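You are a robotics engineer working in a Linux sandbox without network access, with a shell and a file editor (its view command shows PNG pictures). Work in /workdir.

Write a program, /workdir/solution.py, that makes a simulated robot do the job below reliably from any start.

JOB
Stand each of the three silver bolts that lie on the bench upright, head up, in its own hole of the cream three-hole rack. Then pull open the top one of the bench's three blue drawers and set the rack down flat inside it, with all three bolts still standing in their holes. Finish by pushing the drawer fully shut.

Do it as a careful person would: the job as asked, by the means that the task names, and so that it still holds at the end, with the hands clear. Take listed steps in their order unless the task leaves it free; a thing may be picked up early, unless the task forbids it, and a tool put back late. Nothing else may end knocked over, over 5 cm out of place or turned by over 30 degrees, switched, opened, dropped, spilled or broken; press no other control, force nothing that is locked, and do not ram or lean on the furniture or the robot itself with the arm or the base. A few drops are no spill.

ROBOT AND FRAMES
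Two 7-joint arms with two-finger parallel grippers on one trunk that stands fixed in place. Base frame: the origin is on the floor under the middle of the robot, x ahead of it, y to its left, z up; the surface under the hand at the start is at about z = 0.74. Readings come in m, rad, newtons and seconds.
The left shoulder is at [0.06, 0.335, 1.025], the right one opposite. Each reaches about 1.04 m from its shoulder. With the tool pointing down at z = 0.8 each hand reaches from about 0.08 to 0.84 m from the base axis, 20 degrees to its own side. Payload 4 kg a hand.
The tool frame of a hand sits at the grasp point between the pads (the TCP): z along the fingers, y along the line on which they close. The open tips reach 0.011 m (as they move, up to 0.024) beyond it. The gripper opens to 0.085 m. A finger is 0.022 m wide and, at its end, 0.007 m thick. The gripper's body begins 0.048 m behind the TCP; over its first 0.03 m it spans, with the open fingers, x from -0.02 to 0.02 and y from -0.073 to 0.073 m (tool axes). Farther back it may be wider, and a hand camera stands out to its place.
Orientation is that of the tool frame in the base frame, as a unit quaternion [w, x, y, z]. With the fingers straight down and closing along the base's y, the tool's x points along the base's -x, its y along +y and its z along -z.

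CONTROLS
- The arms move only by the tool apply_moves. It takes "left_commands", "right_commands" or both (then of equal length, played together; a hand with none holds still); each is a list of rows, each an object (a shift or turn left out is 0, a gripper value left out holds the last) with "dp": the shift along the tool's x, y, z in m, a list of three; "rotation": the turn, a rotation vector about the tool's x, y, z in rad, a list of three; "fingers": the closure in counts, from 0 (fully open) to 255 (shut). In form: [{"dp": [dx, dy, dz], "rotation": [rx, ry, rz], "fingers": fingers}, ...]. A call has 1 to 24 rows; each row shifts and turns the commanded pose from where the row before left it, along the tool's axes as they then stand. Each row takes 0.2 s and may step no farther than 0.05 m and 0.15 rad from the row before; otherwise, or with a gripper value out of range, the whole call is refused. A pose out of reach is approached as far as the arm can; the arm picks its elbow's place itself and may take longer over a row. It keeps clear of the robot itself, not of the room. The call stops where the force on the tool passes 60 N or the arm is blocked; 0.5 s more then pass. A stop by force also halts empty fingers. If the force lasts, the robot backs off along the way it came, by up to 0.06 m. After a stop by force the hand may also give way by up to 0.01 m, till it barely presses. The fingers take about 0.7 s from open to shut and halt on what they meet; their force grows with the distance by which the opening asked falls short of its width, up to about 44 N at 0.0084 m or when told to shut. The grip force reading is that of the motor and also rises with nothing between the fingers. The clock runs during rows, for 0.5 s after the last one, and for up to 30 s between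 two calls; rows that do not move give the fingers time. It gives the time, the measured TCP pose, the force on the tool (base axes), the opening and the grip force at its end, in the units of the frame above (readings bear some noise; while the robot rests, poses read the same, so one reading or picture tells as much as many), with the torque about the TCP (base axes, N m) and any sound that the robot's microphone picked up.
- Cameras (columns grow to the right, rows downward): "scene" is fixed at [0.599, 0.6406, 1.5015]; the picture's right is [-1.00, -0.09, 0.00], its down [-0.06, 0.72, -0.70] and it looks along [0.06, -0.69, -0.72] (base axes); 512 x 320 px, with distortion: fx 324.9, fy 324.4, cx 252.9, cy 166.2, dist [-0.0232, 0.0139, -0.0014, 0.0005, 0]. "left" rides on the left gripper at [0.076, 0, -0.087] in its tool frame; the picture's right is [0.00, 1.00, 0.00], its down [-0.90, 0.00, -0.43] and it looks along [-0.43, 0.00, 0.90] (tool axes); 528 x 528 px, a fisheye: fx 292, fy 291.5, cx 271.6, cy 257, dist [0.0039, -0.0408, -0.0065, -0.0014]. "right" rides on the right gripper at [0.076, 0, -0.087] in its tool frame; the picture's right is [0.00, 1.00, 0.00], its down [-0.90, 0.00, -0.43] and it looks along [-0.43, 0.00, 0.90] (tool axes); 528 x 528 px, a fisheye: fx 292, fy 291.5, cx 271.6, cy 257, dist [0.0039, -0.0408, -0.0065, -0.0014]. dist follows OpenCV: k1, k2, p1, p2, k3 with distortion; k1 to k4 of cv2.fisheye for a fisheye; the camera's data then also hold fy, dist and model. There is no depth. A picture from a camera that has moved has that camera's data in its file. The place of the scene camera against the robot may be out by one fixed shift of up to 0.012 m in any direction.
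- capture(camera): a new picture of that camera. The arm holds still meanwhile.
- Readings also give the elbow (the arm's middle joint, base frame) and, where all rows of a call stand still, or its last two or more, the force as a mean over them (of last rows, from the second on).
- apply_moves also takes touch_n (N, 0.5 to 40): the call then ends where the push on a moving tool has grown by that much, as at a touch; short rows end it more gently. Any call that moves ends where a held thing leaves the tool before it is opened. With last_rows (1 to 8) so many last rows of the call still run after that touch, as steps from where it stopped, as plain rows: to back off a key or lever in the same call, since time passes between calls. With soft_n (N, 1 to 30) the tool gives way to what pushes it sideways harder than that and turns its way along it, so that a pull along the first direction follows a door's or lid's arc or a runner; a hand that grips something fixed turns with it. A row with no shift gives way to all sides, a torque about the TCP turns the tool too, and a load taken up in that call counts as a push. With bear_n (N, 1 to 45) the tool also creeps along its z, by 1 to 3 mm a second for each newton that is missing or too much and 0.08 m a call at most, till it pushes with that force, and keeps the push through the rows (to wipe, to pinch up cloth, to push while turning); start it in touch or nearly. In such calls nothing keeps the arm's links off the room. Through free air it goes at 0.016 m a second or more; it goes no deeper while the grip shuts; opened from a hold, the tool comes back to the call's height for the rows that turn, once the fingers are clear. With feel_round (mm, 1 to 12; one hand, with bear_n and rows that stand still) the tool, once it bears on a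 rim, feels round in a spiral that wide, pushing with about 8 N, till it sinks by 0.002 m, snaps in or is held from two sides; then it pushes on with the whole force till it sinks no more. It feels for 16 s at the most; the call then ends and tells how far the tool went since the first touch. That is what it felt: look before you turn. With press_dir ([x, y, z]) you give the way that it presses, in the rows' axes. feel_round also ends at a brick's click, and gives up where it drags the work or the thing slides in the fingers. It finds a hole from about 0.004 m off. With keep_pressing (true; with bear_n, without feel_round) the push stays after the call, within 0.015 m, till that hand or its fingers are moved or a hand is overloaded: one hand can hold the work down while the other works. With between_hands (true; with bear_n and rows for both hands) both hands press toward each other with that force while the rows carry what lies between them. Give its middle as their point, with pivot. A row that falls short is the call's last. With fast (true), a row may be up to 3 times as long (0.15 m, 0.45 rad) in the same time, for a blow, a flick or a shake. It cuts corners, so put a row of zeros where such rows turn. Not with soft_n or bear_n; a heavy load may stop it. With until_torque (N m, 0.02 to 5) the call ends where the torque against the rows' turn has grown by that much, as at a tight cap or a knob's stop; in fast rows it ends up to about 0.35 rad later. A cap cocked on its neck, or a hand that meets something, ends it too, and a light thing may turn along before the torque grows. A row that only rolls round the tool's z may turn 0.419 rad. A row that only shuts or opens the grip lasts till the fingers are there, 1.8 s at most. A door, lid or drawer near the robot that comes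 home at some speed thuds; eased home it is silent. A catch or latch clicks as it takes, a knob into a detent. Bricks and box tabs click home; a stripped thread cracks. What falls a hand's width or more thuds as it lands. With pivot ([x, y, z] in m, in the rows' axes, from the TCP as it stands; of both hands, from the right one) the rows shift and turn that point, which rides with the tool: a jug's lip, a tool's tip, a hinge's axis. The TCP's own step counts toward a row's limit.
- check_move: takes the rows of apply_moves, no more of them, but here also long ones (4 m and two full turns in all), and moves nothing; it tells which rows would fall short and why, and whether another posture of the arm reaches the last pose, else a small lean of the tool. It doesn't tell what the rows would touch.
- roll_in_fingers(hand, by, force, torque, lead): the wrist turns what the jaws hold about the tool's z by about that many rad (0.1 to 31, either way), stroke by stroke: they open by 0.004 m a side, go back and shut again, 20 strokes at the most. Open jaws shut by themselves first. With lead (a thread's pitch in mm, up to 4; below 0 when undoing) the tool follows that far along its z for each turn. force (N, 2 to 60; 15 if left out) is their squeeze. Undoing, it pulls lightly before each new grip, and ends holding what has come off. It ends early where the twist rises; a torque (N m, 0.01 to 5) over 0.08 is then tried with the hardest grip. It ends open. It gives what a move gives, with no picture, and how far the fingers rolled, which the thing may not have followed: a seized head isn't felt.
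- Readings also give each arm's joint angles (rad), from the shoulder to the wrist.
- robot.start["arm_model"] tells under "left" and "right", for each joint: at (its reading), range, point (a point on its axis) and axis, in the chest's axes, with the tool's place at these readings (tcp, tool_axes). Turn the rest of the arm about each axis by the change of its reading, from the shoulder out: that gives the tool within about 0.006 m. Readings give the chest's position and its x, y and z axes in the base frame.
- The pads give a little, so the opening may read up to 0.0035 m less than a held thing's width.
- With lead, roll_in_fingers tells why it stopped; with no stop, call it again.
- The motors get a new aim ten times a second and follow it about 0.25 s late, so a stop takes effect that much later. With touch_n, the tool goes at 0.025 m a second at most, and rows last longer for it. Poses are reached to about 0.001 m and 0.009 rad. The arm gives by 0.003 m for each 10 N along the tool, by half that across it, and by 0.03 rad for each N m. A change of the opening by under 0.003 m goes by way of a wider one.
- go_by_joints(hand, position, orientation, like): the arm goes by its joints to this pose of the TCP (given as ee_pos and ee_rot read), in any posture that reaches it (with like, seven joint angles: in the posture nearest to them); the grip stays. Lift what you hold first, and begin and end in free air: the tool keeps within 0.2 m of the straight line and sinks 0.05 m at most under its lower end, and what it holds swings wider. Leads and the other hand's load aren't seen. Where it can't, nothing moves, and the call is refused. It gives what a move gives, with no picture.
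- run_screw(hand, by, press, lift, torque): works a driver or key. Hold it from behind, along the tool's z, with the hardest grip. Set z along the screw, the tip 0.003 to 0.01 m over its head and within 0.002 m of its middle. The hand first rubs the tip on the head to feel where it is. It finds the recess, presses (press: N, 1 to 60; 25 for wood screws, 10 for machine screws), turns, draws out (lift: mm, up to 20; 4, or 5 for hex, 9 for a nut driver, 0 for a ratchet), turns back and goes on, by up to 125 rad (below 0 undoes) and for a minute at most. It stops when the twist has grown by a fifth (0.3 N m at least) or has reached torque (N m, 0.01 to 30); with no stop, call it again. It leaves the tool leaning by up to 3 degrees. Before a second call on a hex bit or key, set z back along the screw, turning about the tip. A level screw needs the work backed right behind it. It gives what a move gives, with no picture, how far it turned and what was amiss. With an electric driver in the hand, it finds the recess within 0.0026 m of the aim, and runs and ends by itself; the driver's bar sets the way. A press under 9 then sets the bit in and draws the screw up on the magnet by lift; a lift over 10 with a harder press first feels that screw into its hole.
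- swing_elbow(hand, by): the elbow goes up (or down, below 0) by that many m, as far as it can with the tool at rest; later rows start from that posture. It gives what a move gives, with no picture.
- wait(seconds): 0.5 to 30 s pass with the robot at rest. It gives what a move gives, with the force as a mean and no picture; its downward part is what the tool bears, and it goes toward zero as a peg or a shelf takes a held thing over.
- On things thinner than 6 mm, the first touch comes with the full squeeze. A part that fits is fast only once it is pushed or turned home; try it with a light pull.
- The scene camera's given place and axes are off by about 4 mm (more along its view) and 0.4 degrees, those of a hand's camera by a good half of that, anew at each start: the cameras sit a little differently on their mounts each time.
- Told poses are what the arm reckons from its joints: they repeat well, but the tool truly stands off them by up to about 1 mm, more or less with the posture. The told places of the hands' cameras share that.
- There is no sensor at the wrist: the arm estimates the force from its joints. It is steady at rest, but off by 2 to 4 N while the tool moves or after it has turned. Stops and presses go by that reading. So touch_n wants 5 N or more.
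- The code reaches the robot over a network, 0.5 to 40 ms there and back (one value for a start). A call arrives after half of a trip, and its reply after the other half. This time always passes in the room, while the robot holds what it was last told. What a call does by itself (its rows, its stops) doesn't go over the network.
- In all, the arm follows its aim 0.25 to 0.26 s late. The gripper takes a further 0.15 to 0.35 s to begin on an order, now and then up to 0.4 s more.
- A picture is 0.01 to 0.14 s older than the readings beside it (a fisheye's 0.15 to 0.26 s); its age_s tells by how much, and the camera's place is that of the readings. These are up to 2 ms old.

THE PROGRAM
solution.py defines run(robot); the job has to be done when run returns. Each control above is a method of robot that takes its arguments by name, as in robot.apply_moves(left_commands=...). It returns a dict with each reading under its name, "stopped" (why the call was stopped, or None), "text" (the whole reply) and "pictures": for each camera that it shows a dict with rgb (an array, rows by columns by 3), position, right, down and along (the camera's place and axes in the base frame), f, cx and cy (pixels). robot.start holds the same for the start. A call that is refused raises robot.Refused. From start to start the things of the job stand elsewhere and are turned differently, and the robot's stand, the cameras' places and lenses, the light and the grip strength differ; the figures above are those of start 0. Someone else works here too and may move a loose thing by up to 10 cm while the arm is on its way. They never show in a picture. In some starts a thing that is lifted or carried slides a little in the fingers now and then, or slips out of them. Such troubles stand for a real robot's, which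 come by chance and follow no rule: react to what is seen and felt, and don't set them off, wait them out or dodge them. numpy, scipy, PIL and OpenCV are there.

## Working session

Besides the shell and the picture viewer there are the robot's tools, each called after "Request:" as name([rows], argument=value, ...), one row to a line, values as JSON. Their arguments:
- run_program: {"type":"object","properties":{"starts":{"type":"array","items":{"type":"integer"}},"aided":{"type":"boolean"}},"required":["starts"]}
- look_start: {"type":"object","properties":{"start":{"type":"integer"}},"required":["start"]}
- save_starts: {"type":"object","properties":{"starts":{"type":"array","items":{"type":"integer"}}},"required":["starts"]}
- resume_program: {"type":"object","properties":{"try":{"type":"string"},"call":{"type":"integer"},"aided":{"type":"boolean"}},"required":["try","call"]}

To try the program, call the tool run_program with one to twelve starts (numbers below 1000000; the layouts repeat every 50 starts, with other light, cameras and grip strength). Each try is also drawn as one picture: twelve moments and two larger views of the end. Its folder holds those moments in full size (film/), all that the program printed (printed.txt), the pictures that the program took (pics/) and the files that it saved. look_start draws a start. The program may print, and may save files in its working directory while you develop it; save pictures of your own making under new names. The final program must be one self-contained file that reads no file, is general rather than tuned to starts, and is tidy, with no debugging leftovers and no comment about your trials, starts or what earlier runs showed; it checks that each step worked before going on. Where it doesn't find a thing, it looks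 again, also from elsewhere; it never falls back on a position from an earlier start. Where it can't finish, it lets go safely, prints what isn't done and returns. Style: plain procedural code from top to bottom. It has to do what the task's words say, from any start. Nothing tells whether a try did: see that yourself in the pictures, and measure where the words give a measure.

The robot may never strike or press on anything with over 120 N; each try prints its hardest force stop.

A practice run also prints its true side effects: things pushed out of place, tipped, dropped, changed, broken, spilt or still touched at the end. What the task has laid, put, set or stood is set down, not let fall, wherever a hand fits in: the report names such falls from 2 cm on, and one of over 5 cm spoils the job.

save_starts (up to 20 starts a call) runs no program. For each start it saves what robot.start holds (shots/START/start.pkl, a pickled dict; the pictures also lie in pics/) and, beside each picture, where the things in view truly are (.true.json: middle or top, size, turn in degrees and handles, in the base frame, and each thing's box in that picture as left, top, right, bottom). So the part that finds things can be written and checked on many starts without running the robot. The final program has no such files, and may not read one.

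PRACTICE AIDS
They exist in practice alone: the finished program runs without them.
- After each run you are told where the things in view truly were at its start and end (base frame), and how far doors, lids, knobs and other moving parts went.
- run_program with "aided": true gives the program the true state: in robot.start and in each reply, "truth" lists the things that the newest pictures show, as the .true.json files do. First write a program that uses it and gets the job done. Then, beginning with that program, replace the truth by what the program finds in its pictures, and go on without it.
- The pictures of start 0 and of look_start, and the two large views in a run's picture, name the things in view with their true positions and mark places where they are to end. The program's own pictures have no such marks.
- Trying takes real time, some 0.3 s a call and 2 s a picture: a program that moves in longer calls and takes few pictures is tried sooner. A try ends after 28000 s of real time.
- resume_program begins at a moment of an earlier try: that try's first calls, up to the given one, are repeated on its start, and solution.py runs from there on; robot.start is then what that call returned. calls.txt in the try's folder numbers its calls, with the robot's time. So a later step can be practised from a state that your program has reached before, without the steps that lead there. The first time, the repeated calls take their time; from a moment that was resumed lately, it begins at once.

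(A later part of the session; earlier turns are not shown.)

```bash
             for grip, opening in shank_grips(w, hand, bolt, obstacles(w, bolt))]
    able = []
    for hand, bolt, grip, opening in picks:
        if fresh_start(w, hand, [shifted(grip, UP * BOLT_RISE), grip]) is not None:
            able.append(hand)
            options = insertions(w, hand, next_hole(w, hand), bolt_in_hand(bolt, grip))
            if any(fresh_start(w, hand, poses) is not None for poses in options):
                stand_bolt(w, hand, bolt, grip, opening)
                return hand
    if able:
        bring_rack_nearer(w, able[0])
        return able[0]
    if not any(fetch_bolt(w, bolt) for bolt in w.bolts):
        bring_rack_nearer(w, pairs[0][0])
    return pairs[0][0]


def fill_rack(w):
    """Stand bolts in the rack until a look at it shows one in each hole."""
    hand = hands_by_distance(w, w.rack)[0]
    for _ in range(16):
        view = inspect_rack(w, hand)
        if all(w.filled):
            w.bolts = []
            return
        survey_bolts(w, view)
        if w.bolts:
            hand = work_on_a_bolt(w)
        elif w.not_bolts:
            w.not_bolts = []
        else:
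            raise RuntimeError("a bolt was not found")
    raise RuntimeError("the bolts would not go into their holes")


# ---------------------------------------------------------------- the drawer

def handle_grips(w, goal):
    """Hands and poses (before, at the handle, at its goal, after) to slide the drawer to a goal."""
    handle, shift = to_base(w.bench, (-w.pulled, 0, HANDLE_Z)), turn(UP * w.bench[3]) @ (w.pulled - goal, 0, 0)
    here, there, balls = obstacles(w), obstacles(w, pulled=goal), hand_balls(HANDLE_OPENING)
    for pitch, lean, hand, side in itertools.product(
            (0, 0.3, -0.3, 0.55, -0.55), (0.9, 0.75, 1.05, 1.2, 0.5, 0.2), hands_by_distance(w, handle), (1, -1)):
        grip = backed(np.r_[handle, w.bench[3] + side * np.pi / 2, pitch, -side * lean], 0.006)
        poses = [backed(grip, 0.06), grip, shifted(grip, shift), backed(shifted(grip, shift), 0.045)]
        body = balls[balls[:, 2] < -0.02]
        if (min(clearance(here, balls, poses[:2]), clearance(there, balls, poses[2:])) > 0.003
                and min(clearance(here, body, poses[:2]), clearance(there, body, poses[2:])) > 0.008
                and fresh_start(w, hand, [*poses, shifted(poses[3], UP * 0.06)]) is not None):
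            yield hand, poses


def slide_drawer(w, goal):
    """Take the handle and slide the drawer toward a goal, or as far toward it as one grip allows."""
    for stop in (goal, (goal + w.pulled) / 2, (goal + 3 * w.pulled) / 4):
        choice = next(handle_grips(w, stop), None)
        if choice:
            break
    else:
        raise RuntimeError("the drawer's handle is out of reach")
    hand, (before, grip, _, after) = choice
    inward = turn(UP * w.bench[3])[:, 0]
    if not approach(w, hand, [*choice[1], shifted(after, UP * 0.06)], HANDLE_OPENING):
        return
    move(w, hand, [backed(grip, 0.03)])
    move(w, hand, [grip], touch_n=9)
    if is_at(w, hand, grip) and set_fingers(w, hand, 0) and holds(w, hand, HANDLE_WIDTH):
        start, distance = hand_pose(w, hand), w.pulled - max(stop, min(w.pulled, 0.02))
        if move(w, hand, [shifted(start, inward * distance)], 0.018) and stop == 0:
            move(w, hand, [shifted(hand_pose(w, hand), inward * 0.028)], 0.003, touch_n=14)
        w.pulled -= (hand_pose(w, hand) - start)[:3] @ inward
    set_fingers(w, hand, HANDLE_OPENING)
    move(w, hand, [backed(hand_pose(w, hand), 0.045)], 0.02)


def open_drawer(w):
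    for _ in range(5):
        slide_drawer(w, DRAWER_PULL)
        if w.pulled > DRAWER_PULL - 0.015:
            return
    raise RuntimeError("the drawer would not open")


def shut_drawer(w):
    for _ in range(5):
        slide_drawer(w, 0)
        if w.pulled < 0.01:
            handle = look_at_handle(w)
            if handle is not None:
                w.pulled = max(w.pulled, -to_local(w.bench, handle[:3])[0] - 0.001)
            if w.pulled < 0.002:
                return
    raise RuntimeError("the drawer would not shut")


def drawer_places(w):
    """Places for the rack in the open part of the drawer, the roomiest first."""
    near, far = FRONT_BACK - w.pulled, BENCH_EDGE
    places = []
    for x, y, yaw in itertools.product((near + far) / 2 + span(0.05, 0.025), span(0.06, 0.03), span(np.pi, np.pi / 12)[1:]):
        corners = to_base(np.r_[x, y, 0, yaw], grid((-PLATE[0], PLATE[0]), (-PLATE[1], PLATE[1]), 0)).reshape(4, 3)
        room = min(corners[:, 0].min() - near, far - corners[:, 0].max(), DRAWER_HALF - np.abs(corners[:, 1]).max())
        if room > 0.028:
            places.append((room - 0.1 * abs(y), np.r_[to_base(w.bench, (x, y, DRAWER_FLOOR)), w.bench[3] + yaw]))
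    return [place for _, place in sorted(places, key=lambda entry: -entry[0])]


def stow_rack(w):
    """Set the rack down in the open drawer and see that its bolts still stand."""
    places = drawer_places(w)

    def targets(hand, grip):
        return [place for place in places
                if abs(wrap(grip[3] + place[3] - w.rack[3] - outward(w, hand, place))) < 1.6]

    hand = hands_by_distance(w, w.rack)[0]
    for _ in range(8):
        plan = plan_transfer(w, w.rack, rack_shape(), rack_grips(w, 0.8), targets, RACK_RISE)
        if plan is None:
            bring_rack_nearer(w, hand)
        else:
            hand = plan[0]
            move_rack(w, plan)
        inspect_rack(w, hand)
        if not all(w.filled):
            fill_rack(w)
        if w.rack[2] < BENCH_Z:
            return
    raise RuntimeError("the rack could not be carried to the drawer")


# ---------------------------------------------------------------- the job

def let_go(w):
    """Set down whatever a hand still holds, as gently as can be, and take both hands away."""
    for hand in HANDS:
        if w.now[hand + "_finger_force"] > 5 and w.now[hand + "_opening"] > 0.004:
            now = hand_pose(w, hand)
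            move(w, hand, [shifted(now, UP * (DRAWER_FLOOR - now[2]))], touch_n=7)
            set_fingers(w, hand, min(w.now[hand + "_opening"] + 0.02, WIDE_OPEN))
            move(w, hand, [backed(hand_pose(w, hand), 0.06)])
    for hand in HANDS:
        park(w, hand)


def run(robot):
    start = robot.start
    w = SimpleNamespace(
        robot=robot, now=dict(start), chest=np.array(start["chest position"]) if "chest position" in start else np.array([0, 0, 1.0248]), parked=set(),
        arm={hand: {key: np.array(value) for key, value in start["arm_model"][hand].items()} for hand in HANDS},
        mount={camera: np.zeros(6) for camera in (*HANDS, "scene")}, mount_quality=dict.fromkeys(HANDS, 0.5),
        bench=None, pulled=0.0, rack=None, filled=[False] * 3, bolts=[], not_bolts=[], sure_bolts=[])
    steps = [("find the rack and the drawer", find_workplace), ("stand the bolts in the rack", fill_rack),
             ("open the top drawer", open_drawer), ("set the rack in the drawer", stow_rack),
             ("shut the drawer", shut_drawer)]
    try:
        while steps:
            steps[0][1](w)
            print("Done:", steps.pop(0)[0])
    except (RuntimeError, robot.Refused) as trouble:
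        print(f"Stopped: {trouble}. Not done: {'; '.join(name for name, _ in steps)}.")
    let_go(w)
E
cat > src/z_debug.py <<'E'


# ================================================================ development only
import pickle, time, sys, functools
DBG = SimpleNamespace(n=0, truth=[], depth=0, w=None)
def _f(x):
    if isinstance(x, np.ndarray): return '[' + ' '.join('%.4g' % round(v, 4) for v in x.ravel()[:7]) + ']' if x.size <= 7 else '<%s>' % (x.shape,)
    if isinstance(x, (list, tuple)): return '(' + ' '.join(_f(v) for v in (x if len(x) <= 4 else [*x[:1], '..%d..' % len(x), *x[-2:]])) + ')'
    if isinstance(x, SimpleNamespace): return 'v%s' % getattr(x, 'n', '') if hasattr(x, 'rgb') else ''
    if isinstance(x, (float, np.floating)): return '%.4g' % x
    if callable(x) or hasattr(x, '__next__'): return '_'
    return str(x)
def _log(name, before=False):
    f = globals()[name]
    @functools.wraps(f)
    def g(*a, **k):
        if a and isinstance(a[0], SimpleNamespace) and hasattr(a[0], 'now'): DBG.w = a[0]
        head = name + ' ' + ' '.join(_f(x) for x in a) + (' ' + str(k) if k else '')
        if before: print('%6.1f' % DBG.w.now['clock'], ' ' * DBG.depth + '>' + head)
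        DBG.depth += 1; t = time.process_time()
        try: r = f(*a, **k)
        finally: DBG.depth -= 1
        extra = ''
        if name == 'move':
            w, h = a[:2]
            if r and not k: return r
            extra = ' at %s F %s q %s %s' % (_f(hand_pose(w, h)), w.now[h + '_wrist_force'], np.round(w.now[h + '_joint angles'], 2).tolist(), [l[:150] for l in w.now['text'].split('\n') if not l.startswith(('left_', 'right_', 'chest', 'clock')) and 'joints allow' not in l])
        if time.process_time() - t > 2: extra += ' cpu %.1f' % (time.process_time() - t)
        print('%6.1f' % DBG.w.now['clock'], ' ' * DBG.depth + (('<' + name) if before else head), '->', _f(r), extra)
        return r
    globals()[name] = g
_make_view = make_view
def make_view(w, camera, pic):
    v = _make_view(w, camera, pic); v.n = DBG.n; DBG.n += 1
    v.truth = DBG.truth; v.opening = w.now.get(camera + '_opening')
    fr = sys._getframe(1); v.tag = []
    while fr: v.tag.append(fr.f_code.co_name); fr = fr.f_back
    d = dict(vars(v), rgb=cv2.imencode('.png', pic['rgb'])[1], clear=np.packbits(v.clear > 0), state={k: getattr(w, k) for k in ('bench', 'pulled', 'rack', 'filled', 'bolts', 'mount')}, clock=w.now['clock'])
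    pickle.dump(d, open('v%03d.pkl' % v.n, 'wb'))
    return v
def _true(view, name): return [t for t in view.truth if t['name'] == name and 'centre' in t]
_see_rack = see_rack
def see_rack(w, view, *a):
    r = _see_rack(w, view, *a)
    for t in _true(view, 'rotor rack'): print('       RACKERR v%d' % view.n, r, _f(1000 * (w.rack[:2] - t['centre'][:2])), '%.1f' % wrap(np.degrees(w.rack[3]) - t['yaw'] - 90, 180), t['tilt'], t['centre'])
    return r
_fit_drawer = fit_drawer
def fit_drawer(view, *a):
    r = _fit_drawer(view, *a)
    for t in _true(view, 'top bench drawer'):
        if r is not None: print('       DRAWERERR v%d' % view.n, _f(1000 * to_local(r, t['handles'][0])[:2]), '%.1f' % np.degrees(wrap(r[3] - bearing(-np.array(t['axis'])))), t['now'])
    return r
if 'find_bolts' not in globals():
    def find_bolts(w, view, near=None):
        return [np.r_[t['centre'][:2], BENCH_Z + BOLT_AXIS_Z, np.radians(t['yaw'] + 180)] for t in _true(view, 'bolt') if t['tilt'] < 30]
    def standing_bolts(view, rack):
        return [any(t['tilt'] > 70 and np.linalg.norm(t['centre'] - h) < 0.012 for t in _true(view, 'bolt')) for h in hole_tops(rack)]
    def see_held_bolt(view, held): return held
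_see_held_bolt = see_held_bolt
def see_held_bolt(view, held):
    r = _see_held_bolt(view, held)
    for t in _true(view, 'bolt'):
        c = (t['centre'] - view.pose[:3]) @ axes_of(view.pose)
        if np.linalg.norm(c) < 0.045 and r is not None:
            print('       HELD v%d true' % view.n, _f(1000 * c), t['tilt'], '%.0f' % wrap(t['yaw'] - np.degrees(view.pose[3]), 360), 'est', _f(1000 * (r[:2] + BOLT_HALF * np.array([np.sin(r[2]), -np.cos(r[2])]))), '%.1f' % np.degrees(r[2] - view.pose[4]))
    return r
for _n in 'move set_fingers change_posture plan_transfer find_rack spot_drawer fit_drawer see_rack find_bolts standing_bolts look_again see_held_bolt take park'.split(): _log(_n)
for _n in 'inspect_rack stand_bolt fetch_bolt bring_rack_nearer move_rack slide_drawer carry survey_bolts'.split(): _log(_n, True)
_run = run
def run(robot):
    class Spy:
        start, Refused = robot.start, robot.Refused
        def __getattr__(self, name):
            def call(**k):
                try: r = getattr(robot, name)(**k)
                except robot.Refused as e: print('       REFUSED', name, e); raise
                DBG.truth = r.get('truth', [])
                for l in r['text'].split('\n'):
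                    if any(s in l for s in ('sound', 'hear', 'thud', 'click', 'left the', 'leaves')): print('       NOTE', r.get('clock'), l[:200])
                return r
            return call
    DBG.truth = robot.start.get('truth', [])
    t = time.time(); _run(Spy()); print('real %.0f cpu %.0f' % (time.time() - t, time.process_time()))
    print('.\n' * 0, end='')
E
cat > build.sh <<'E'
#!/bin/bash
cd /workdir
if [ "$1" = final ]; then cat src/[a-y]_*.py > solution.py; else cat src/[a-z]_*.py > solution.py; fi
python3 -m py_compile solution.py && wc -l solution.py
E
chmod +x build.sh; ./build.sh; python3 -c "
import pickle; print([k for k in pickle.load(open('shots/0/start.pkl','rb'))])"; grep -o "'chest[^:]*:" runs/003_start4/printed.txt | head -3
cat > tmp/t2.py <<'E'
exec(open('dev.py').read())
w,V=start_views(4); rack,dr,_=start_truth(4)
for f in('runs/006_start4/pics/014_left.png','runs/003_start4/pics/031_left.png'):
    v=file_view(w,f)
    for d in([0,0,0,0],[.02,.02,0,.05],[-.025,-.02,0,-.05]): print(fit_drawer(v,dr+d,True),dr)
p=np.r_[0,0,0,np.pi/2,0,-.9]; print(axes_of(p).round(2), pose_of(p[:3],axes_of(p)))
E
python3 tmp/t2.py
```

```text
1348 solution.py
['stopped', 'text', 'clock', 'left_ee_pos', 'left_ee_rot', 'left_wrist_force', 'left_torque', 'left_opening', 'left_finger_force', 'left_joint angles', 'left_elbow', 'right_ee_pos', 'right_ee_rot', 'right_wrist_force', 'right_torque', 'right_opening', 'right_finger_force', 'right_joint angles', 'right_elbow', 'chest position', 'chest axes', 'pictures', 'arm_model']
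'chest position':
'chest axes':
[ 0.64282383  0.10961411  0.         -0.01877318] [ 0.647  0.1    0.    -0.   ]
[ 0.64276525  0.10944821  0.         -0.0192397 ] [ 0.647  0.1    0.    -0.   ]
[ 0.64279506  0.10952391  0.         -0.01906386] [ 0.647  0.1    0.    -0.   ]
[0.64450594 0.09676932 0.         0.00284455] [ 0.647  0.1    0.    -0.   ]
[0.64454999 0.09685905 0.         0.00301503] [ 0.647  0.1    0.    -0.   ]
None [ 0.647  0.1    0.    -0.   ]
[[ 0.    0.62  0.78]
 [ 1.   -0.   -0.  ]
 [ 0.    0.78 -0.62]] [ 0.          0.          0.          1.57079633  0.         -0.9       ]
```

```bash
cd /workdir && ls -la . src && cat build.sh && cat src/a_head.py src/b_hand.py src/c_cam.py
```

```text
.:
total 120
drwxr-xr-x  9 agent agent  4096 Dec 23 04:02 .
drwxr-xr-x 22 root  root   4096 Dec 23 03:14 ..
drwxr-xr-x  2 agent agent  4096 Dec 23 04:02 __pycache__
-rwxr-xr-x  1 agent agent   181 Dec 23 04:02 build.sh
-rw-r--r--  1 agent agent  2059 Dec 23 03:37 cam.py
-rw-r--r--  1 agent agent  1505 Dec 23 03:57 dev.py
-rw-r--r--  1 agent agent   761 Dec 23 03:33 mont.py
drwxr-xr-x  2 agent agent  4096 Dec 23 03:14 pics
drwxr-xr-x  6 agent agent  4096 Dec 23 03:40 runs
drwxr-xr-x 42 agent agent  4096 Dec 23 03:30 shots
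-rw-r--r--  1 agent agent 64497 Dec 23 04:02 solution.py
drwxr-xr-x  2 agent agent  4096 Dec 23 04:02 src
drwxr-xr-x  3 agent agent  4096 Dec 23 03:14 start0
drwxr-xr-x  2 agent agent  4096 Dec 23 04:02 tmp
-rw-r--r--  1 agent agent  1708 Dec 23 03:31 xlib.py

src:
total 88
drwxr-xr-x 2 agent agent  4096 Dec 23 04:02 .
drwxr-xr-x 9 agent agent  4096 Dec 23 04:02 ..
-rw-r--r-- 1 agent agent  3351 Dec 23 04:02 a_head.py
-rw-r--r-- 1 agent agent  1355 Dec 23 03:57 b_hand.py
-rw-r--r-- 1 agent agent  7068 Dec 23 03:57 c_cam.py
-rw-r--r-- 1 agent agent  6304 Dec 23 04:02 d_rack.py
-rw-r--r-- 1 agent agent  9558 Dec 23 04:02 f_plan.py
-rw-r--r-- 1 agent agent  5048 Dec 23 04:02 g_move.py
-rw-r--r-- 1 agent agent 26710 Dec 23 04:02 h_task.py
-rw-r--r-- 1 agent agent  5103 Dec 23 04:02 z_debug.py
#!/bin/bash
cd /workdir
if [ "$1" = final ]; then cat src/[a-y]_*.py > solution.py; else cat src/[a-z]_*.py > solution.py; fi
python3 -m py_compile solution.py && wc -l solution.py
"""Stand three bolts in the rack, put the rack in the top drawer and shut the drawer.

A hand's pose is the vector (x, y, z, heading, pitch, lean). With pitch and lean at zero the
fingers point down and the hand's camera faces the heading; pitch swings the fingers toward the
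heading and lean swings them sideways. A thing's place is the vector (x, y, z, yaw).
"""
import itertools
from types import SimpleNamespace

import cv2
import numpy as np
from scipy.optimize import least_squares
from scipy.spatial.transform import Rotation

HANDS = ("left", "right")
UP = np.array([0.0, 0.0, 1.0])

# The arm and the hand.
UPPER_ARM, FOREARM, HAND_LENGTH = 0.4208, 0.3143, 0.3095
WIDE_OPEN, CAMERA_IN_TOOL = 0.0853, np.array([0.076, 0.0, -0.087])

# The bench, measured from the middle of the shut top drawer's handle: x into the bench, y along it.
BENCH_Z, BENCH_EDGE, BENCH_STRIP, FREE_AIR = 0.74, 0.03, 0.305, 0.94
FRONT_X, FRONT_BACK, FRONT_HALF, FRONT_TOP = 0.04, 0.058, 0.243, 0.697
HANDLE_Z, HANDLE_HALF, HANDLE_WIDTH = 0.645, 0.08, 0.012
DRAWER_FLOOR, DRAWER_HALF, DRAWER_WALL, DRAWER_PULL = 0.567, 0.222, 0.675, 0.29

# The rack, from the middle of its foot with x along its length, and a bolt, with x toward its head.
PLATE = np.array([0.125, 0.045, 0.008])
HOLES_X, HOLE_RADIUS, BOSS_RADIUS, BOSS_TOP = (-0.085, 0.0, 0.085), 0.0075, 0.019, 0.04
BOLT_HALF, BOLT_NECK, BOLT_AXIS_Z, SHANK_WIDTH = 0.029, 0.021, 0.0085, 0.010

# Straight pieces of the outline of one half of the open gripper, in mm in the tool frame.
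GRIPPER_OUTLINE = (
    ((6.0, 42.6, 11.3), (-6.5, 42.6, 11.3)), ((-11.0, 42.8, 7.5), (-11.0, 42.7, -21.4)),
    ((11.0, 43.8, 8.0), (11.0, 47.7, 8.2)), ((14.0, 31.1, -46.7), (14.0, 22.2, -57.1)),
    ((7.0, 61.2, -30.7), (7.0, 66.7, -32.7)), ((13.5, 71.7, -45.7), (13.5, 69.3, -64.1)),
    ((11.0, 9.5, -48.7), (11.0, 14.5, -48.7)), ((11.0, 1.5, -50.3), (11.0, 7.2, -48.8)))


# ---------------------------------------------------------------- geometry

def unit(v):
    return v / np.linalg.norm(v, axis=-1, keepdims=True)


def wrap(angle, period=2 * np.pi):
    return (angle + period / 2) % period - period / 2


def bearing(v):
    return np.arctan2(v[1], v[0])


def turn(rotvec):
    return cv2.Rodrigues(np.asarray(rotvec, float))[0]


def turn_between(first, second):
    """The rotation vector, in the first frame's axes, that takes it to the second."""
    return Rotation.from_matrix(first.T @ second).as_rotvec()


def to_base(place, points):
    return np.asarray(points, float) @ turn(UP * place[3]).T + place[:3]


def to_local(place, points):
    return (np.asarray(points, float) - place[:3]) @ turn(UP * place[3])


def axes_of(pose):
    return turn(UP * pose[3]) @ turn([0, -pose[4], 0]) @ turn([np.pi + pose[5], 0, 0])


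def pose_of(point, axes):
    return np.r_[point, bearing(axes[:, 0]), np.arcsin(np.clip(axes[2, 0], -1, 1)),
                 np.arctan2(-axes[2, 1], -axes[2, 2])]


def shifted(pose, by):
    return np.r_[pose[:3] + by, pose[3:]]


def backed(pose, distance):
    return shifted(pose, -distance * axes_of(pose)[:, 2])


def grid(xs, ys, z):
    """Points of a level plane, indexed [x, y]."""
    return np.stack(np.broadcast_arrays(np.asarray(xs)[:, None], np.asarray(ys)[None, :], z), -1)


def span(half, step):
    return np.arange(-round(half / step), round(half / step) + 1) * step


# ---------------------------------------------------------------- the hand's shape

def tip_reach(opening):
    """How far the finger tips reach beyond the TCP; they swing on an arc."""
    return np.sqrt(0.057 ** 2 - (opening / 2 - 0.0065) ** 2) - 0.033


def hand_balls(opening):
    """Balls (x, y, z, radius) in the tool frame that fill the fingers, the hand and the wrist."""
    half, tip = opening / 2, tip_reach(opening)
    balls = [(0, 0, z, 0.042) for z in (-0.13, -0.165)] + [(0, 0, z, 0.048) for z in (-0.21, -0.26, -0.31)]
    balls += [(0.082, 0, -0.102, 0.022), (0.055, 0, -0.12, 0.012)]
    for side in (-1, 1):
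        for x in (-1, 1):
            balls += [(0.008 * x, side * (half + 0.0035), tip - 0.0035, 0.0035),
                      (0.005 * x, side * (half + 0.007), tip - 0.013, 0.007),
                      (0.005 * x, side * (half + 0.007), tip - 0.028, 0.007),
                      (0.009 * x, side * (half + 0.008), tip - 0.046, 0.008),
                      (0.007 * x, side * (half + 0.026), tip - 0.05, 0.009)]
        balls += [(0, side * (half / 2 + 0.038), -0.05, 0.014), (0, side * 0.057, -0.078, 0.016),
                  (0, side * 0.016, -0.068, 0.021), (-0.04, side * 0.008, -0.1, 0.018),
                  (-0.04, side * 0.008, -0.112, 0.018), (0.058, side * 0.03, -0.156, 0.02)]
    return np.array(balls)


# ---------------------------------------------------------------- pictures

def project(view, points):
    """The pixels (column, row) at which a view shows points of the base frame."""
    x, y, z = np.moveaxis((np.asarray(points) - view.eye) @ view.axes, -1, 0)
    k = view.dist
    if view.fisheye:
        radius = np.hypot(x, y) + 1e-12
        angle = np.arctan2(radius, z)
        square = np.minimum(angle, 1.2) ** 2
        scale = angle * (1 + square * (k[0] + square * (k[1] + square * (k[2] + square * k[3])))) / radius
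        u, v = x * scale, y * scale
    else:
        x, y = (np.where(z > 0.01, c / np.maximum(z, 0.01), 9) for c in (x, y))
        square = x * x + y * y
        scale = 1 + np.polyval([k[4], k[1], k[0], 0], np.minimum(square, 2))
        u = x * scale + 2 * k[2] * x * y + k[3] * (square + 2 * x * x)
        v = y * scale + 2 * k[3] * x * y + k[2] * (square + 2 * y * y)
    return np.stack([u, v], -1) * view.focal + view.centre


def pixels(image, uv):
    """An image's values at a table of pixel positions; zero outside it."""
    return cv2.remap(np.asarray(image, np.float32), np.clip(uv, -9, 9999).astype(np.float32), None, cv2.INTER_LINEAR)


def sample(view, image, points):
    return pixels(image, project(view, points))


def remounted(view, mount):
    """The view with its camera's told place corrected by a shift and a turn in the camera's axes."""
    return SimpleNamespace(**{**vars(view), "eye": view.told_eye + view.told_axes @ mount[:3],
                              "axes": view.told_axes @ turn(mount[3:])})


def make_view(w, camera, picture):
    """A picture with its camera's data and a mask of the pixels that show the room."""
    view = SimpleNamespace(
        camera=camera, rgb=picture["rgb"].astype(np.float32), told_eye=np.array(picture["position"]),
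        told_axes=np.array([picture["right"], picture["down"], picture["along"]]).T,
        focal=np.array([picture["f"], picture.get("fy", picture["f"])]),
        centre=np.array([picture["cx"], picture["cy"]]),
        dist=np.array(picture.get("dist", np.zeros(5))), fisheye=picture.get("model") == "fisheye")
    view = remounted(view, w.mount[camera])
    rows, columns = np.indices(view.rgb.shape[:2])
    view.clear = np.ones(rows.shape, np.float32)
    if camera in HANDS:
        view.clear[np.hypot(columns - view.centre[0], rows - view.centre[1]) > view.focal[0]] = 0
        view.pose = hand_pose(w, camera)
        balls = hand_balls(w.now[camera + "_opening"])
        balls = balls[balls[:, 2] > -0.09]
        middles = balls[:, :3] @ axes_of(view.pose).T + view.pose[:3]
        sizes = view.focal[0] * (balls[:, 3] + 0.004) / np.linalg.norm(middles - view.eye, axis=1)
        for (u, v), size in zip(project(view, middles), sizes):
            cv2.circle(view.clear, (int(u), int(v)), int(size), 0, -1)
    return view


def ramp(value, low, high):
    return np.clip((value - low) / (high - low), 0, 1)


def creaminess(view):
    r, g, b = np.moveaxis(cv2.GaussianBlur(view.rgb, (0, 0), 0.8) + 1, -1, 0)
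    return (ramp(r, 100, 135) * ramp((np.minimum(r, g) - b) / r, 0.015, 0.06) * ramp(b / r, 0.45, 0.58)
            * ramp(r / g, 0.86, 0.93))


def blueness(view):
    r, g, b = np.moveaxis(cv2.GaussianBlur(view.rgb, (0, 0), 0.8) + 4, -1, 0)
    return ramp((b - r) / (b + r), 0.08, 0.18) * ramp((b - g) / (b + g), 0.02, 0.08)


def mean_under(image, shape, clear=None, least=0.6):
    """For every cell of a map, the mean of its clear cells under a shape laid on that cell."""
    kernel = (shape / shape.sum()).astype(np.float32)
    if clear is None:
        return cv2.filter2D(image, -1, kernel, borderType=cv2.BORDER_CONSTANT)
    return mean_under(image * clear, shape) / np.maximum(mean_under(clear, shape), least)


def turned_patch(half, step, yaw):
    """The coordinates of a square patch of map cells, along and across a yaw."""
    local = to_local(np.r_[0, 0, 0, yaw], grid(span(half, step), span(half, step), 0))
    return local[..., 0], local[..., 1]


def peak(score):
    return np.unravel_index(score.argmax(), score.shape)


def along(segments, count):
    """Points spread over line segments, and the direction of the segment at each."""
    segments = np.asarray(segments, float)
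    points = np.linspace(segments[:, 0], segments[:, 1], count, axis=1)
    return points.reshape(-1, 3), np.repeat(unit(segments[:, 1] - segments[:, 0]), count, axis=0)


def fit_edges(view, image, model, start, spread, reaches, contrast):
    """Adjust a model's parameters until its edges lie on those of the image.

    model(parameters, step) gives the pixels of the edge points, each moved by step along its edge.
    A grey image must be brighter to the left of an edge; in a colour image any change counts.
    Returns the parameters and which of the points ended on an edge.
    """
    values = np.array(start, float)
    for reach in reaches:
        uv = model(values, 0)
        tangent = unit(model(values, 1e-4) - uv)
        normal = tangent[:, ::-1] * [-1, 1]
        offsets = span(reach + 1, 0.25)
        lines = uv[:, None] + offsets[:, None] * normal[:, None]
        profile = np.mean([pixels(image, lines + k * tangent[:, None]) for k in (-1, 0, 1)], axis=0)
        drop = profile[:, :-8] - profile[:, 8:]
        if drop.ndim == 3:
            drop = np.linalg.norm(drop, axis=-1)
        else:
            drop *= pixels(view.clear, lines[:, 4:-4])
        best = drop.argmax(axis=1)
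        good = (drop.max(axis=1) > contrast) & (best > 0) & (best < drop.shape[1] - 1)
        found = uv + offsets[best + 4, None] * normal
        fit = least_squares(
            lambda x: np.r_[((model(x, 0) - found) * normal).sum(axis=1) * good, 0.3 * (x - start) / spread],
            values, loss="cauchy", f_scale=reach / 5, x_scale=spread)
        values = fit.x
    return values, good & (np.abs(fit.fun[:len(good)]) < 1.3)


def calibrate(w, view):
    """Find how a hand's camera sits on its mount from the outline of that hand's open gripper."""
    half = np.array(GRIPPER_OUTLINE) / 1000
    points, tangents = along(np.concatenate([half, half * [1, -1, 1]]), 7)
    axes = axes_of(view.pose)
    points, tangents = points @ axes.T + view.pose[:3], tangents @ axes.T
    image = cv2.GaussianBlur(view.rgb, (0, 0), 0.7)
    edges = np.sqrt(sum((cv2.Sobel(image, -1, k, 1 - k) ** 2).sum(axis=-1) for k in (0, 1))) / 8
    edges = cv2.GaussianBlur(edges / (cv2.GaussianBlur(edges, (0, 0), 4) + 2), (0, 0), 1)
    shifts = np.array(list(itertools.product(span(0.007, 0.0007), span(0.007, 0.0007), span(0.012, 0.001))))
    told = remounted(view, np.zeros(6))
    shift = shifts[sample(told, edges, points - (shifts @ told.axes.T)[:, None]).mean(axis=1).argmax()]
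    mount, on_edge = fit_edges(
        view, image, lambda x, step: project(remounted(view, x), points + step * tangents),
        np.r_[shift, 0, 0, 0], np.full(6, 0.004), (3, 2), 8)
    if on_edge.mean() > w.mount_quality[view.camera]:
        w.mount[view.camera], w.mount_quality[view.camera] = mount, on_edge.mean()
```

```bash
cd /workdir && cat src/d_rack.py src/f_plan.py
```

```text
# ---------------------------------------------------------------- finding the rack and the drawer

def hole_tops(rack):
    return to_base(rack, [(x, 0, BOSS_TOP) for x in HOLES_X])


def rack_edges(view, rack, holes):
    """The rack's edges that a view can show, in the rack's frame: points, directions and kinds.

    The kinds are 0 for the plate's long sides, 1 for its ends and 2 for the rims of the given holes.
    """
    eye = to_local(rack, view.eye)
    corners = np.array([(-1, -1, 0), (1, -1, 0), (1, 1, 0), (-1, 1, 0), (-1, -1, 0)]) * (PLATE - 0.0004)
    parts = []
    for side in range(4):
        points, tangents = along([corners[side:side + 2]], 14 if side % 2 else 30)
        facing = (eye - points[0]) @ np.cross(tangents[0], UP) > 0
        points[:, 2] = 0.0006 if facing else PLATE[2] - 0.0004
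        sight = points + (eye - points) * np.linspace(0, BOSS_TOP / max(eye[2], 0.05), 12)[:, None, None]
        gaps = [np.hypot(sight[..., 0] - x, sight[..., 1]).min(axis=0) for x in HOLES_X]
        shown = np.min(gaps, axis=0) > BOSS_RADIUS + 0.002
        shown[[0, -1]] = False
        parts.append((points[shown], tangents[shown], np.full(shown.sum(), side % 2)))
    ring = np.array([turn(UP * a)[:, 0] for a in np.arange(16) * np.pi / 8])
    for hole in holes:
        parts.append((ring * HOLE_RADIUS + (HOLES_X[hole], 0, BOSS_TOP), np.cross(ring, UP), np.full(16, 2)))
    points, tangents, kinds = (np.concatenate(part) for part in zip(*parts))
    shown = sample(view, view.clear, to_base(rack, points)[None])[0] > 0.9
    return points[shown], tangents[shown], kinds[shown]


def fit_rack(view, guess, holes=()):
    """The rack's exact place near a guess and the share of its outline found there, or None."""
    r, _, b = np.moveaxis(cv2.GaussianBlur(view.rgb, (0, 0), 0.7), -1, 0)
    wide = np.clip(0.012 * view.focal[0] / np.linalg.norm(guess[:3] - view.eye), 4, 16)
    place = guess
    for reaches, rims in (((wide, wide / 2), ()), ((3, 2), holes)):
        points, tangents, kinds = rack_edges(view, place, rims)
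        if (kinds == 0).sum() < 12 or (kinds > 0).sum() < 4:
            return None
        place, on_edge = fit_edges(
            view, r - 0.6 * b, lambda x, step: project(view, to_base(x, points + step * tangents)),
            place, np.array([0.05, 0.05, 1e-5, 0.3]), reaches, 12)
        place[2] = guess[2]
    share = min(on_edge[kinds == 0].mean(), on_edge[kinds > 0].mean())
    return (place, share) if share > 0.55 else None


def spot_rack(views, around, half):
    """The likeliest rough places of the rack within a square about a point, best first."""
    step = 0.01 if half > 0.4 else 0.005
    points = grid(around[0] + span(half, step), around[1] + span(half, step), around[2] + 0.012)
    maps = [(sample(view, creaminess(view), points), sample(view, view.clear, points)) for view in views]
    yaws = np.arange(36) * np.pi / 36
    scores = []
    for yaw in yaws:
        x, y = np.abs(turned_patch(0.17, step, yaw))
        out = np.maximum(x - PLATE[0], y - PLATE[1])
        scores.append(sum(np.maximum(mean_under(cream, out < 0, clear)
                                     - mean_under(cream, (out > 0) & (out < 0.025), clear, 0.3), 0)
                          for cream, clear in maps))
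    scores, places = np.array(scores), []
    while len(places) < 4 and scores.max() > 0.3:
        k, i, j = peak(scores)
        places.append(np.r_[points[i, j, :2], around[2], yaws[k]])
        scores[:, np.linalg.norm(points - points[i, j], axis=-1) < 0.06] = 0
    return places


def find_rack(views, around, half, holes=()):
    """The rack's place by the view that shows it best, or None."""
    for guess in spot_rack(views, around, half):
        fits = [(fit[1] + 0.3 * view.fisheye, fit[0]) for view in views if (fit := fit_rack(view, guess, holes))]
        if fits:
            return max(fits, key=lambda fit: fit[0])[1]
    return None


def spot_drawer(views, rack):
    """The rough place of the top drawer's handle, from an upright blue face below the rack, or None."""
    step = 0.0125
    floor = grid(rack[0] + span(0.85, step), rack[1] + span(0.85, step), 0)
    maps = []
    for view in views:
        blue = blueness(view) * view.clear
        over, *under = (sample(view, blue, floor + UP * (FRONT_TOP - d)) for d in (-0.04, 0.02, 0.1, 0.2, 0.3, 0.4))
        maps.append((np.mean(under, axis=0) * (0.4 + 0.6 * under[0]) * (1 - over), np.mean(under, axis=0)))
    best, place = 0.4, None
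    for yaw in bearing(rack) + span(2.0, 0.05):
        axes = turn(UP * yaw)
        x, y = np.abs(turned_patch(0.31, step, yaw))
        line, total = ramp(x, step, 0), 0
        for view, (face, blue) in zip(views, maps):
            score = (mean_under(face, line * (y < FRONT_HALF))
                     - 0.5 * mean_under(blue, line * (y > FRONT_HALF) * (y < 0.3)))
            total = total + np.maximum(score, 0) * ramp((floor - view.eye) @ axes[:, 0], 0.02, 0.15)
        behind, beside, _ = np.moveaxis((rack[:3] - floor) @ axes, -1, 0)
        total = total * ((behind > 0) & (behind < 0.4) & (np.abs(beside) < 0.55) & (floor @ axes[:, 0] > 0.25))
        if total.max() > best:
            best, place = total.max(), np.r_[floor[peak(total)] - FRONT_X * axes[:, 0], yaw]
    return place


def fit_drawer(view, guess, shut):
    """The exact place of the top handle near a guess, or None. A shut drawer's sides help too."""
    r, g, b = np.moveaxis(cv2.GaussianBlur(view.rgb, (0, 0), 1.0) + 10, -1, 0)
    bar = np.array([(0, -0.8 * HANDLE_HALF, HANDLE_Z), (0, 0.8 * HANDLE_HALF, HANDLE_Z)])
    over = unit(np.cross((0, 1, 0), to_local(guess, view.eye) - bar.mean(axis=0))) * HANDLE_WIDTH / 2
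    low = FRONT_TOP - (0.3 if shut else 0.13)
    side = np.array([(FRONT_X, FRONT_HALF, FRONT_TOP - 0.03), (FRONT_X, FRONT_HALF, low)])
    points, tangents = along([bar[::-1] + over, bar - over, side, side[::-1] * (1, -1, 1)], 16)
    place, on_edge = fit_edges(
        view, 100 * (2 * b - r - g) / (2 * b + r + g),
        lambda x, step: project(view, to_base(x, points + step * tangents)),
        guess, np.array([0.1, 0.1, 1e-5, 0.3]), (28, 14, 6, 3), 2)
    on_edge = on_edge.reshape(4, -1)
    return place * (1, 1, 0, 1) if on_edge[:2].mean() > 0.3 and on_edge[2:].mean() > 0.2 else None


# ---------------------------------------------------------------- room for the hand and the arm

def block(place, xs, ys, zs, rounding=0.0):
    """An upright box (middle, yaw, half sizes, rounding) from its bounds in a thing's frame."""
    bounds = np.array([xs, ys, zs], float)
    return np.r_[to_base(place, bounds.mean(axis=1)), place[3], np.ptp(bounds, axis=1) / 2, rounding]


def obstacles(w, without=None, pulled=None):
    """Boxes round all that the hands must keep off. The back of the bench counts as full of things."""
    if w.bench is None:
        return np.array([block(np.zeros(4), (-2, 2), (-2, 2), (0, BENCH_Z + 0.1))])
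    pulled = w.pulled if pulled is None else pulled
    strip = BENCH_STRIP
    if without is not None:
        strip = max(strip, to_local(w.bench, without[:3])[0] + 0.045)
    whole, wide = (-1.6, 1.6), (-FRONT_HALF, FRONT_HALF)
    drawer = np.r_[to_base(w.bench, (-pulled, 0, 0)), w.bench[3]]
    boxes = [block(w.bench, (BENCH_EDGE, 1), whole, (FRONT_TOP, BENCH_Z), 0.004),
             block(w.bench, (strip, 1), whole, (BENCH_Z, BENCH_Z + 0.042)),
             block(w.bench, (BENCH_STRIP + 0.16, 1), whole, (BENCH_Z, BENCH_Z + 0.12)),
             block(w.bench, (FRONT_X, 1), whole, (0, FRONT_TOP)),
             block(w.bench, (-0.01, 1), wide, (0, DRAWER_FLOOR - 0.05)),
             block(drawer, (FRONT_X, FRONT_BACK), wide, (DRAWER_FLOOR, FRONT_TOP + 0.004), 0.004),
             block(drawer, (FRONT_X, 1), wide, (DRAWER_FLOOR - 0.02, DRAWER_FLOOR)),
             block(drawer, (0, 0), (-HANDLE_HALF, HANDLE_HALF), (HANDLE_Z - 0.005, HANDLE_Z + 0.005), 0.005)]
    boxes += [block(drawer, (FRONT_BACK, 1), (y, y), (DRAWER_FLOOR, DRAWER_WALL + 0.004), 0.006)
              for y in (-DRAWER_HALF, DRAWER_HALF)]
    if w.rack is not without:
        boxes.append(block(w.rack, (-PLATE[0], PLATE[0]), (-PLATE[1], PLATE[1]), (0, PLATE[2]), 0.002))
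        for x, filled in zip(HOLES_X, w.filled):
            boxes.append(block(w.rack, (x, x), (0, 0), (0, BOSS_TOP), BOSS_RADIUS + 0.003))
            if filled:
                boxes.append(block(w.rack, (x, x), (0, 0), (0, PLATE[2] + 2 * BOLT_HALF + 0.002), 0.018))
    boxes += [block(bolt, (-BOLT_NECK, BOLT_NECK), (0, 0), (-BOLT_AXIS_Z, BOLT_AXIS_Z), 0.011)
              for bolt in w.bolts if bolt is not without]
    return np.array(boxes)


def gap_to(boxes, balls):
    """The least distance between any ball and any box."""
    dx, dy, dz = np.moveaxis(balls[:, None, :3] - boxes[:, :3], -1, 0)
    cos, sin = np.cos(boxes[:, 3]), np.sin(boxes[:, 3])
    x, y, z = (np.maximum(np.abs(d) - boxes[:, 4 + k], 0)
               for k, d in enumerate((dx * cos + dy * sin, dy * cos - dx * sin, dz)))
    return (np.hypot(np.maximum(np.hypot(x, y) - boxes[:, 7], 0), z) - balls[:, 3:]).min()


def clearance(boxes, balls, poses):
    """The least distance from the boxes of balls that ride with the tool through some poses."""
    return gap_to(boxes, np.vstack([np.c_[balls[:, :3] @ axes_of(p).T + p[:3], balls[:, 3]] for p in poses]))


def arm_at(w, hand, angles):
    """The TCP, the tool's axes, and a point on and the direction of each joint's axis."""
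    model = w.arm[hand]
    axes, origin, points, directions = np.eye(3), w.chest, np.empty((7, 3)), np.empty((7, 3))
    for k in range(7):
        points[k], directions[k] = axes @ model["point"][k] + origin, axes @ model["axis"][k]
        axes = axes @ turn(model["axis"][k] * (angles[k] - model["at"][k]))
        origin = points[k] - axes @ model["point"][k]
    return axes @ model["tcp"] + origin, axes @ model["tool_axes"].T, points, directions


def shoulder(w, hand):
    return w.chest + w.arm[hand]["point"][0] * (1, 1, 0)


def outward(w, hand, point):
    return bearing(point[:3] - shoulder(w, hand))


def hands_by_distance(w, point):
    return sorted(HANDS, key=lambda hand: np.linalg.norm(point[:3] - shoulder(w, hand)))


def to_wrist(w, hand, pose):
    return backed(pose, HAND_LENGTH)[:3] - shoulder(w, hand)


def in_reach(w, hand, *poses):
    return all(0.29 < np.linalg.norm(to_wrist(w, hand, pose)) < UPPER_ARM + FOREARM - 0.01 for pose in poses)


def eased(w, hand, pose):
    """The pose moved level, toward or away from the shoulder, until the arm is neither stretched nor folded."""
    wrist = to_wrist(w, hand, pose)
    level = np.linalg.norm(wrist[:2])
    wanted = np.clip(level, 0.36, np.sqrt(max(0.7 ** 2 - wrist[2] ** 2, 0.16)))
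    return shifted(pose, wrist * (1, 1, 0) * (wanted / level - 1))


def path_through(poses, step=0.045):
    """The poses with as many others between them as it takes for each step to fit into one row."""
    path = [poses[0]]
    for pose in poses[1:]:
        start = path[-1]
        change = np.r_[pose[:3] - start[:3], wrap(pose[3:] - start[3:])]
        swing = np.hypot(abs(change[3]) + abs(change[5]), change[4])
        count = int(np.ceil(max(np.linalg.norm(change[:3]) / step, swing / 0.14)))
        path += [start + change * (k + 1) / count for k in range(count)]
    return path


def slack_along(w, hand, angles, poses, needed):
    """How far (in rad) the arm stays from its limits if it follows poses by the least joint motion."""
    limits, room = w.arm[hand]["range"], obstacles(w)
    trunk = np.array([block(np.zeros(4), (-0.09, 0.16), (-0.46, 0.46), (0.675, 0.74)),
                      block(np.zeros(4), (-0.06, -0.06), (0, 0), (0, 2), 0.035)]
                     + [block(np.r_[shoulder(w, h), 0], (0, 0), (0, 0), (-0.3, 0.05), 0.05) for h in HANDS])
    angles, slack = np.array(angles, float), np.inf
    for pose in path_through(poses):
        wanted = axes_of(pose)
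        for _ in range(8):
            tcp, axes, points, directions = arm_at(w, hand, angles)
            error = np.r_[pose[:3] - tcp, np.cross(axes.T, wanted.T).sum(axis=0) / 2]
            if np.abs(error).max() < 0.001:
                break
            jacobian = np.c_[np.cross(directions, tcp - points), directions]
            angles += jacobian @ np.linalg.solve(jacobian.T @ jacobian + 1e-4 * np.eye(6), error)
        else:
            return -1
        links = np.c_[[points[3], (points[3] + points[4]) / 2, points[4], points[5], points[6], tcp], np.full(6, 0.05)]
        slack = min(slack, (angles - limits[:, 0]).min(), (limits[:, 1] - angles).min(),
                    10 * gap_to(trunk, links) - 0.3, 10 * gap_to(room, links[:3]) - 0.1)
        if slack < needed:
            break
    return slack


def postures(w, hand, pose):
    """Joint angles that give a pose, with the elbow at several places in the upper half of its circle."""
    mirror = np.diag([1, 1 if hand == "left" else -1, 1])
    wrist, tool = mirror @ to_wrist(w, hand, pose), mirror @ axes_of(pose) @ mirror @ turn(UP * np.pi)
    length, ahead = np.linalg.norm(wrist), unit(wrist)
    raised = np.arccos(min((UPPER_ARM ** 2 + length ** 2 - FOREARM ** 2) / (2 * UPPER_ARM * length), 0.9999))
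    for swivel in (0.01, -0.4, 0.4, -0.8, 0.8, -1.15):
        upper = turn(ahead * swivel) @ turn(unit(np.cross(ahead, UP)) * raised) @ ahead
        arm = np.r_[bearing(upper), np.arccos(upper[2])]
        axes = Rotation.from_euler("ZY", arm).as_matrix()
        lower = axes.T @ unit(wrist - UPPER_ARM * upper)
        elbow = np.r_[bearing(lower), np.arccos(lower[2])]
        axes = axes @ Rotation.from_euler("ZY", elbow).as_matrix()
        joints = Rotation.from_matrix(axes.T @ tool).as_euler("ZYZ")
        for last in (joints, wrap(joints * (1, -1, 1) + (np.pi, 0, np.pi))):
            if abs(last[0]) < 2.2:
                yield np.r_[arm * (-1, 1), elbow, last]


def overhead(w, hand, pose):
    """A pose in free air above the given one."""
    return eased(w, hand, shifted(pose, UP * max(FREE_AIR - pose[2], 0)))


def fresh_start(w, hand, poses):
    """The best posture overhead from which the arm can come down and follow the poses, or None."""
    if not in_reach(w, hand, *poses):
        return None
    top, best, choice = overhead(w, hand, poses[0]), 0.18, None
    for angles in postures(w, hand, top):
        slack = slack_along(w, hand, angles, [top, *poses], best)
        if slack > best:
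            best, choice = slack + 0.05, angles
        if best > 0.45:
            break
    return choice


def routes(w, hand, start, goal, balls, boxes):
    """Ways from one pose to another, each as low as it can be while it keeps the balls off the boxes."""
    change = np.r_[goal[:3] - start[:3], wrap(goal[3:] - start[3:])]
    ends = clearance(boxes, balls, [start, goal])
    turns = [change[3]] + [change[3] - np.sign(change[3]) * 2 * np.pi] * int(abs(change[3]) > 1)
    timings = [[(0.5, 0.5, 0.5)]]
    if np.abs(change[4:]).max() > 0.3:
        timings += [[(0.25, 0.5, 0), (0.5, 1, 0)], [(0.5, 0, 1), (0.75, 0.5, 1)]]
    for change[3], timing in itertools.product(turns, timings):
        between = [start + change * np.repeat(shares, (3, 1, 2)) for shares in timing]
        if np.abs(change).max() < 0.15:
            between = []
        for height in np.arange(min(start[2], goal[2]), max(start[2], goal[2], FREE_AIR) + 0.02, 0.02):
            way = [shifted(pose, UP * max(height - pose[2], 0)) for pose in (start, *between, goal)]
            way[1:-1] = [eased(w, hand, pose) for pose in way[1:-1]]
            if clearance(boxes, balls, path_through(way, 0.015)) > min(0.02, ends - 0.002 + 0.1 * len(between)):
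                if clearance(boxes, balls, path_through([start, *way, goal], 0.015)) > min(ends - 0.002, 0.005):
                    yield way + [goal]
                break
```

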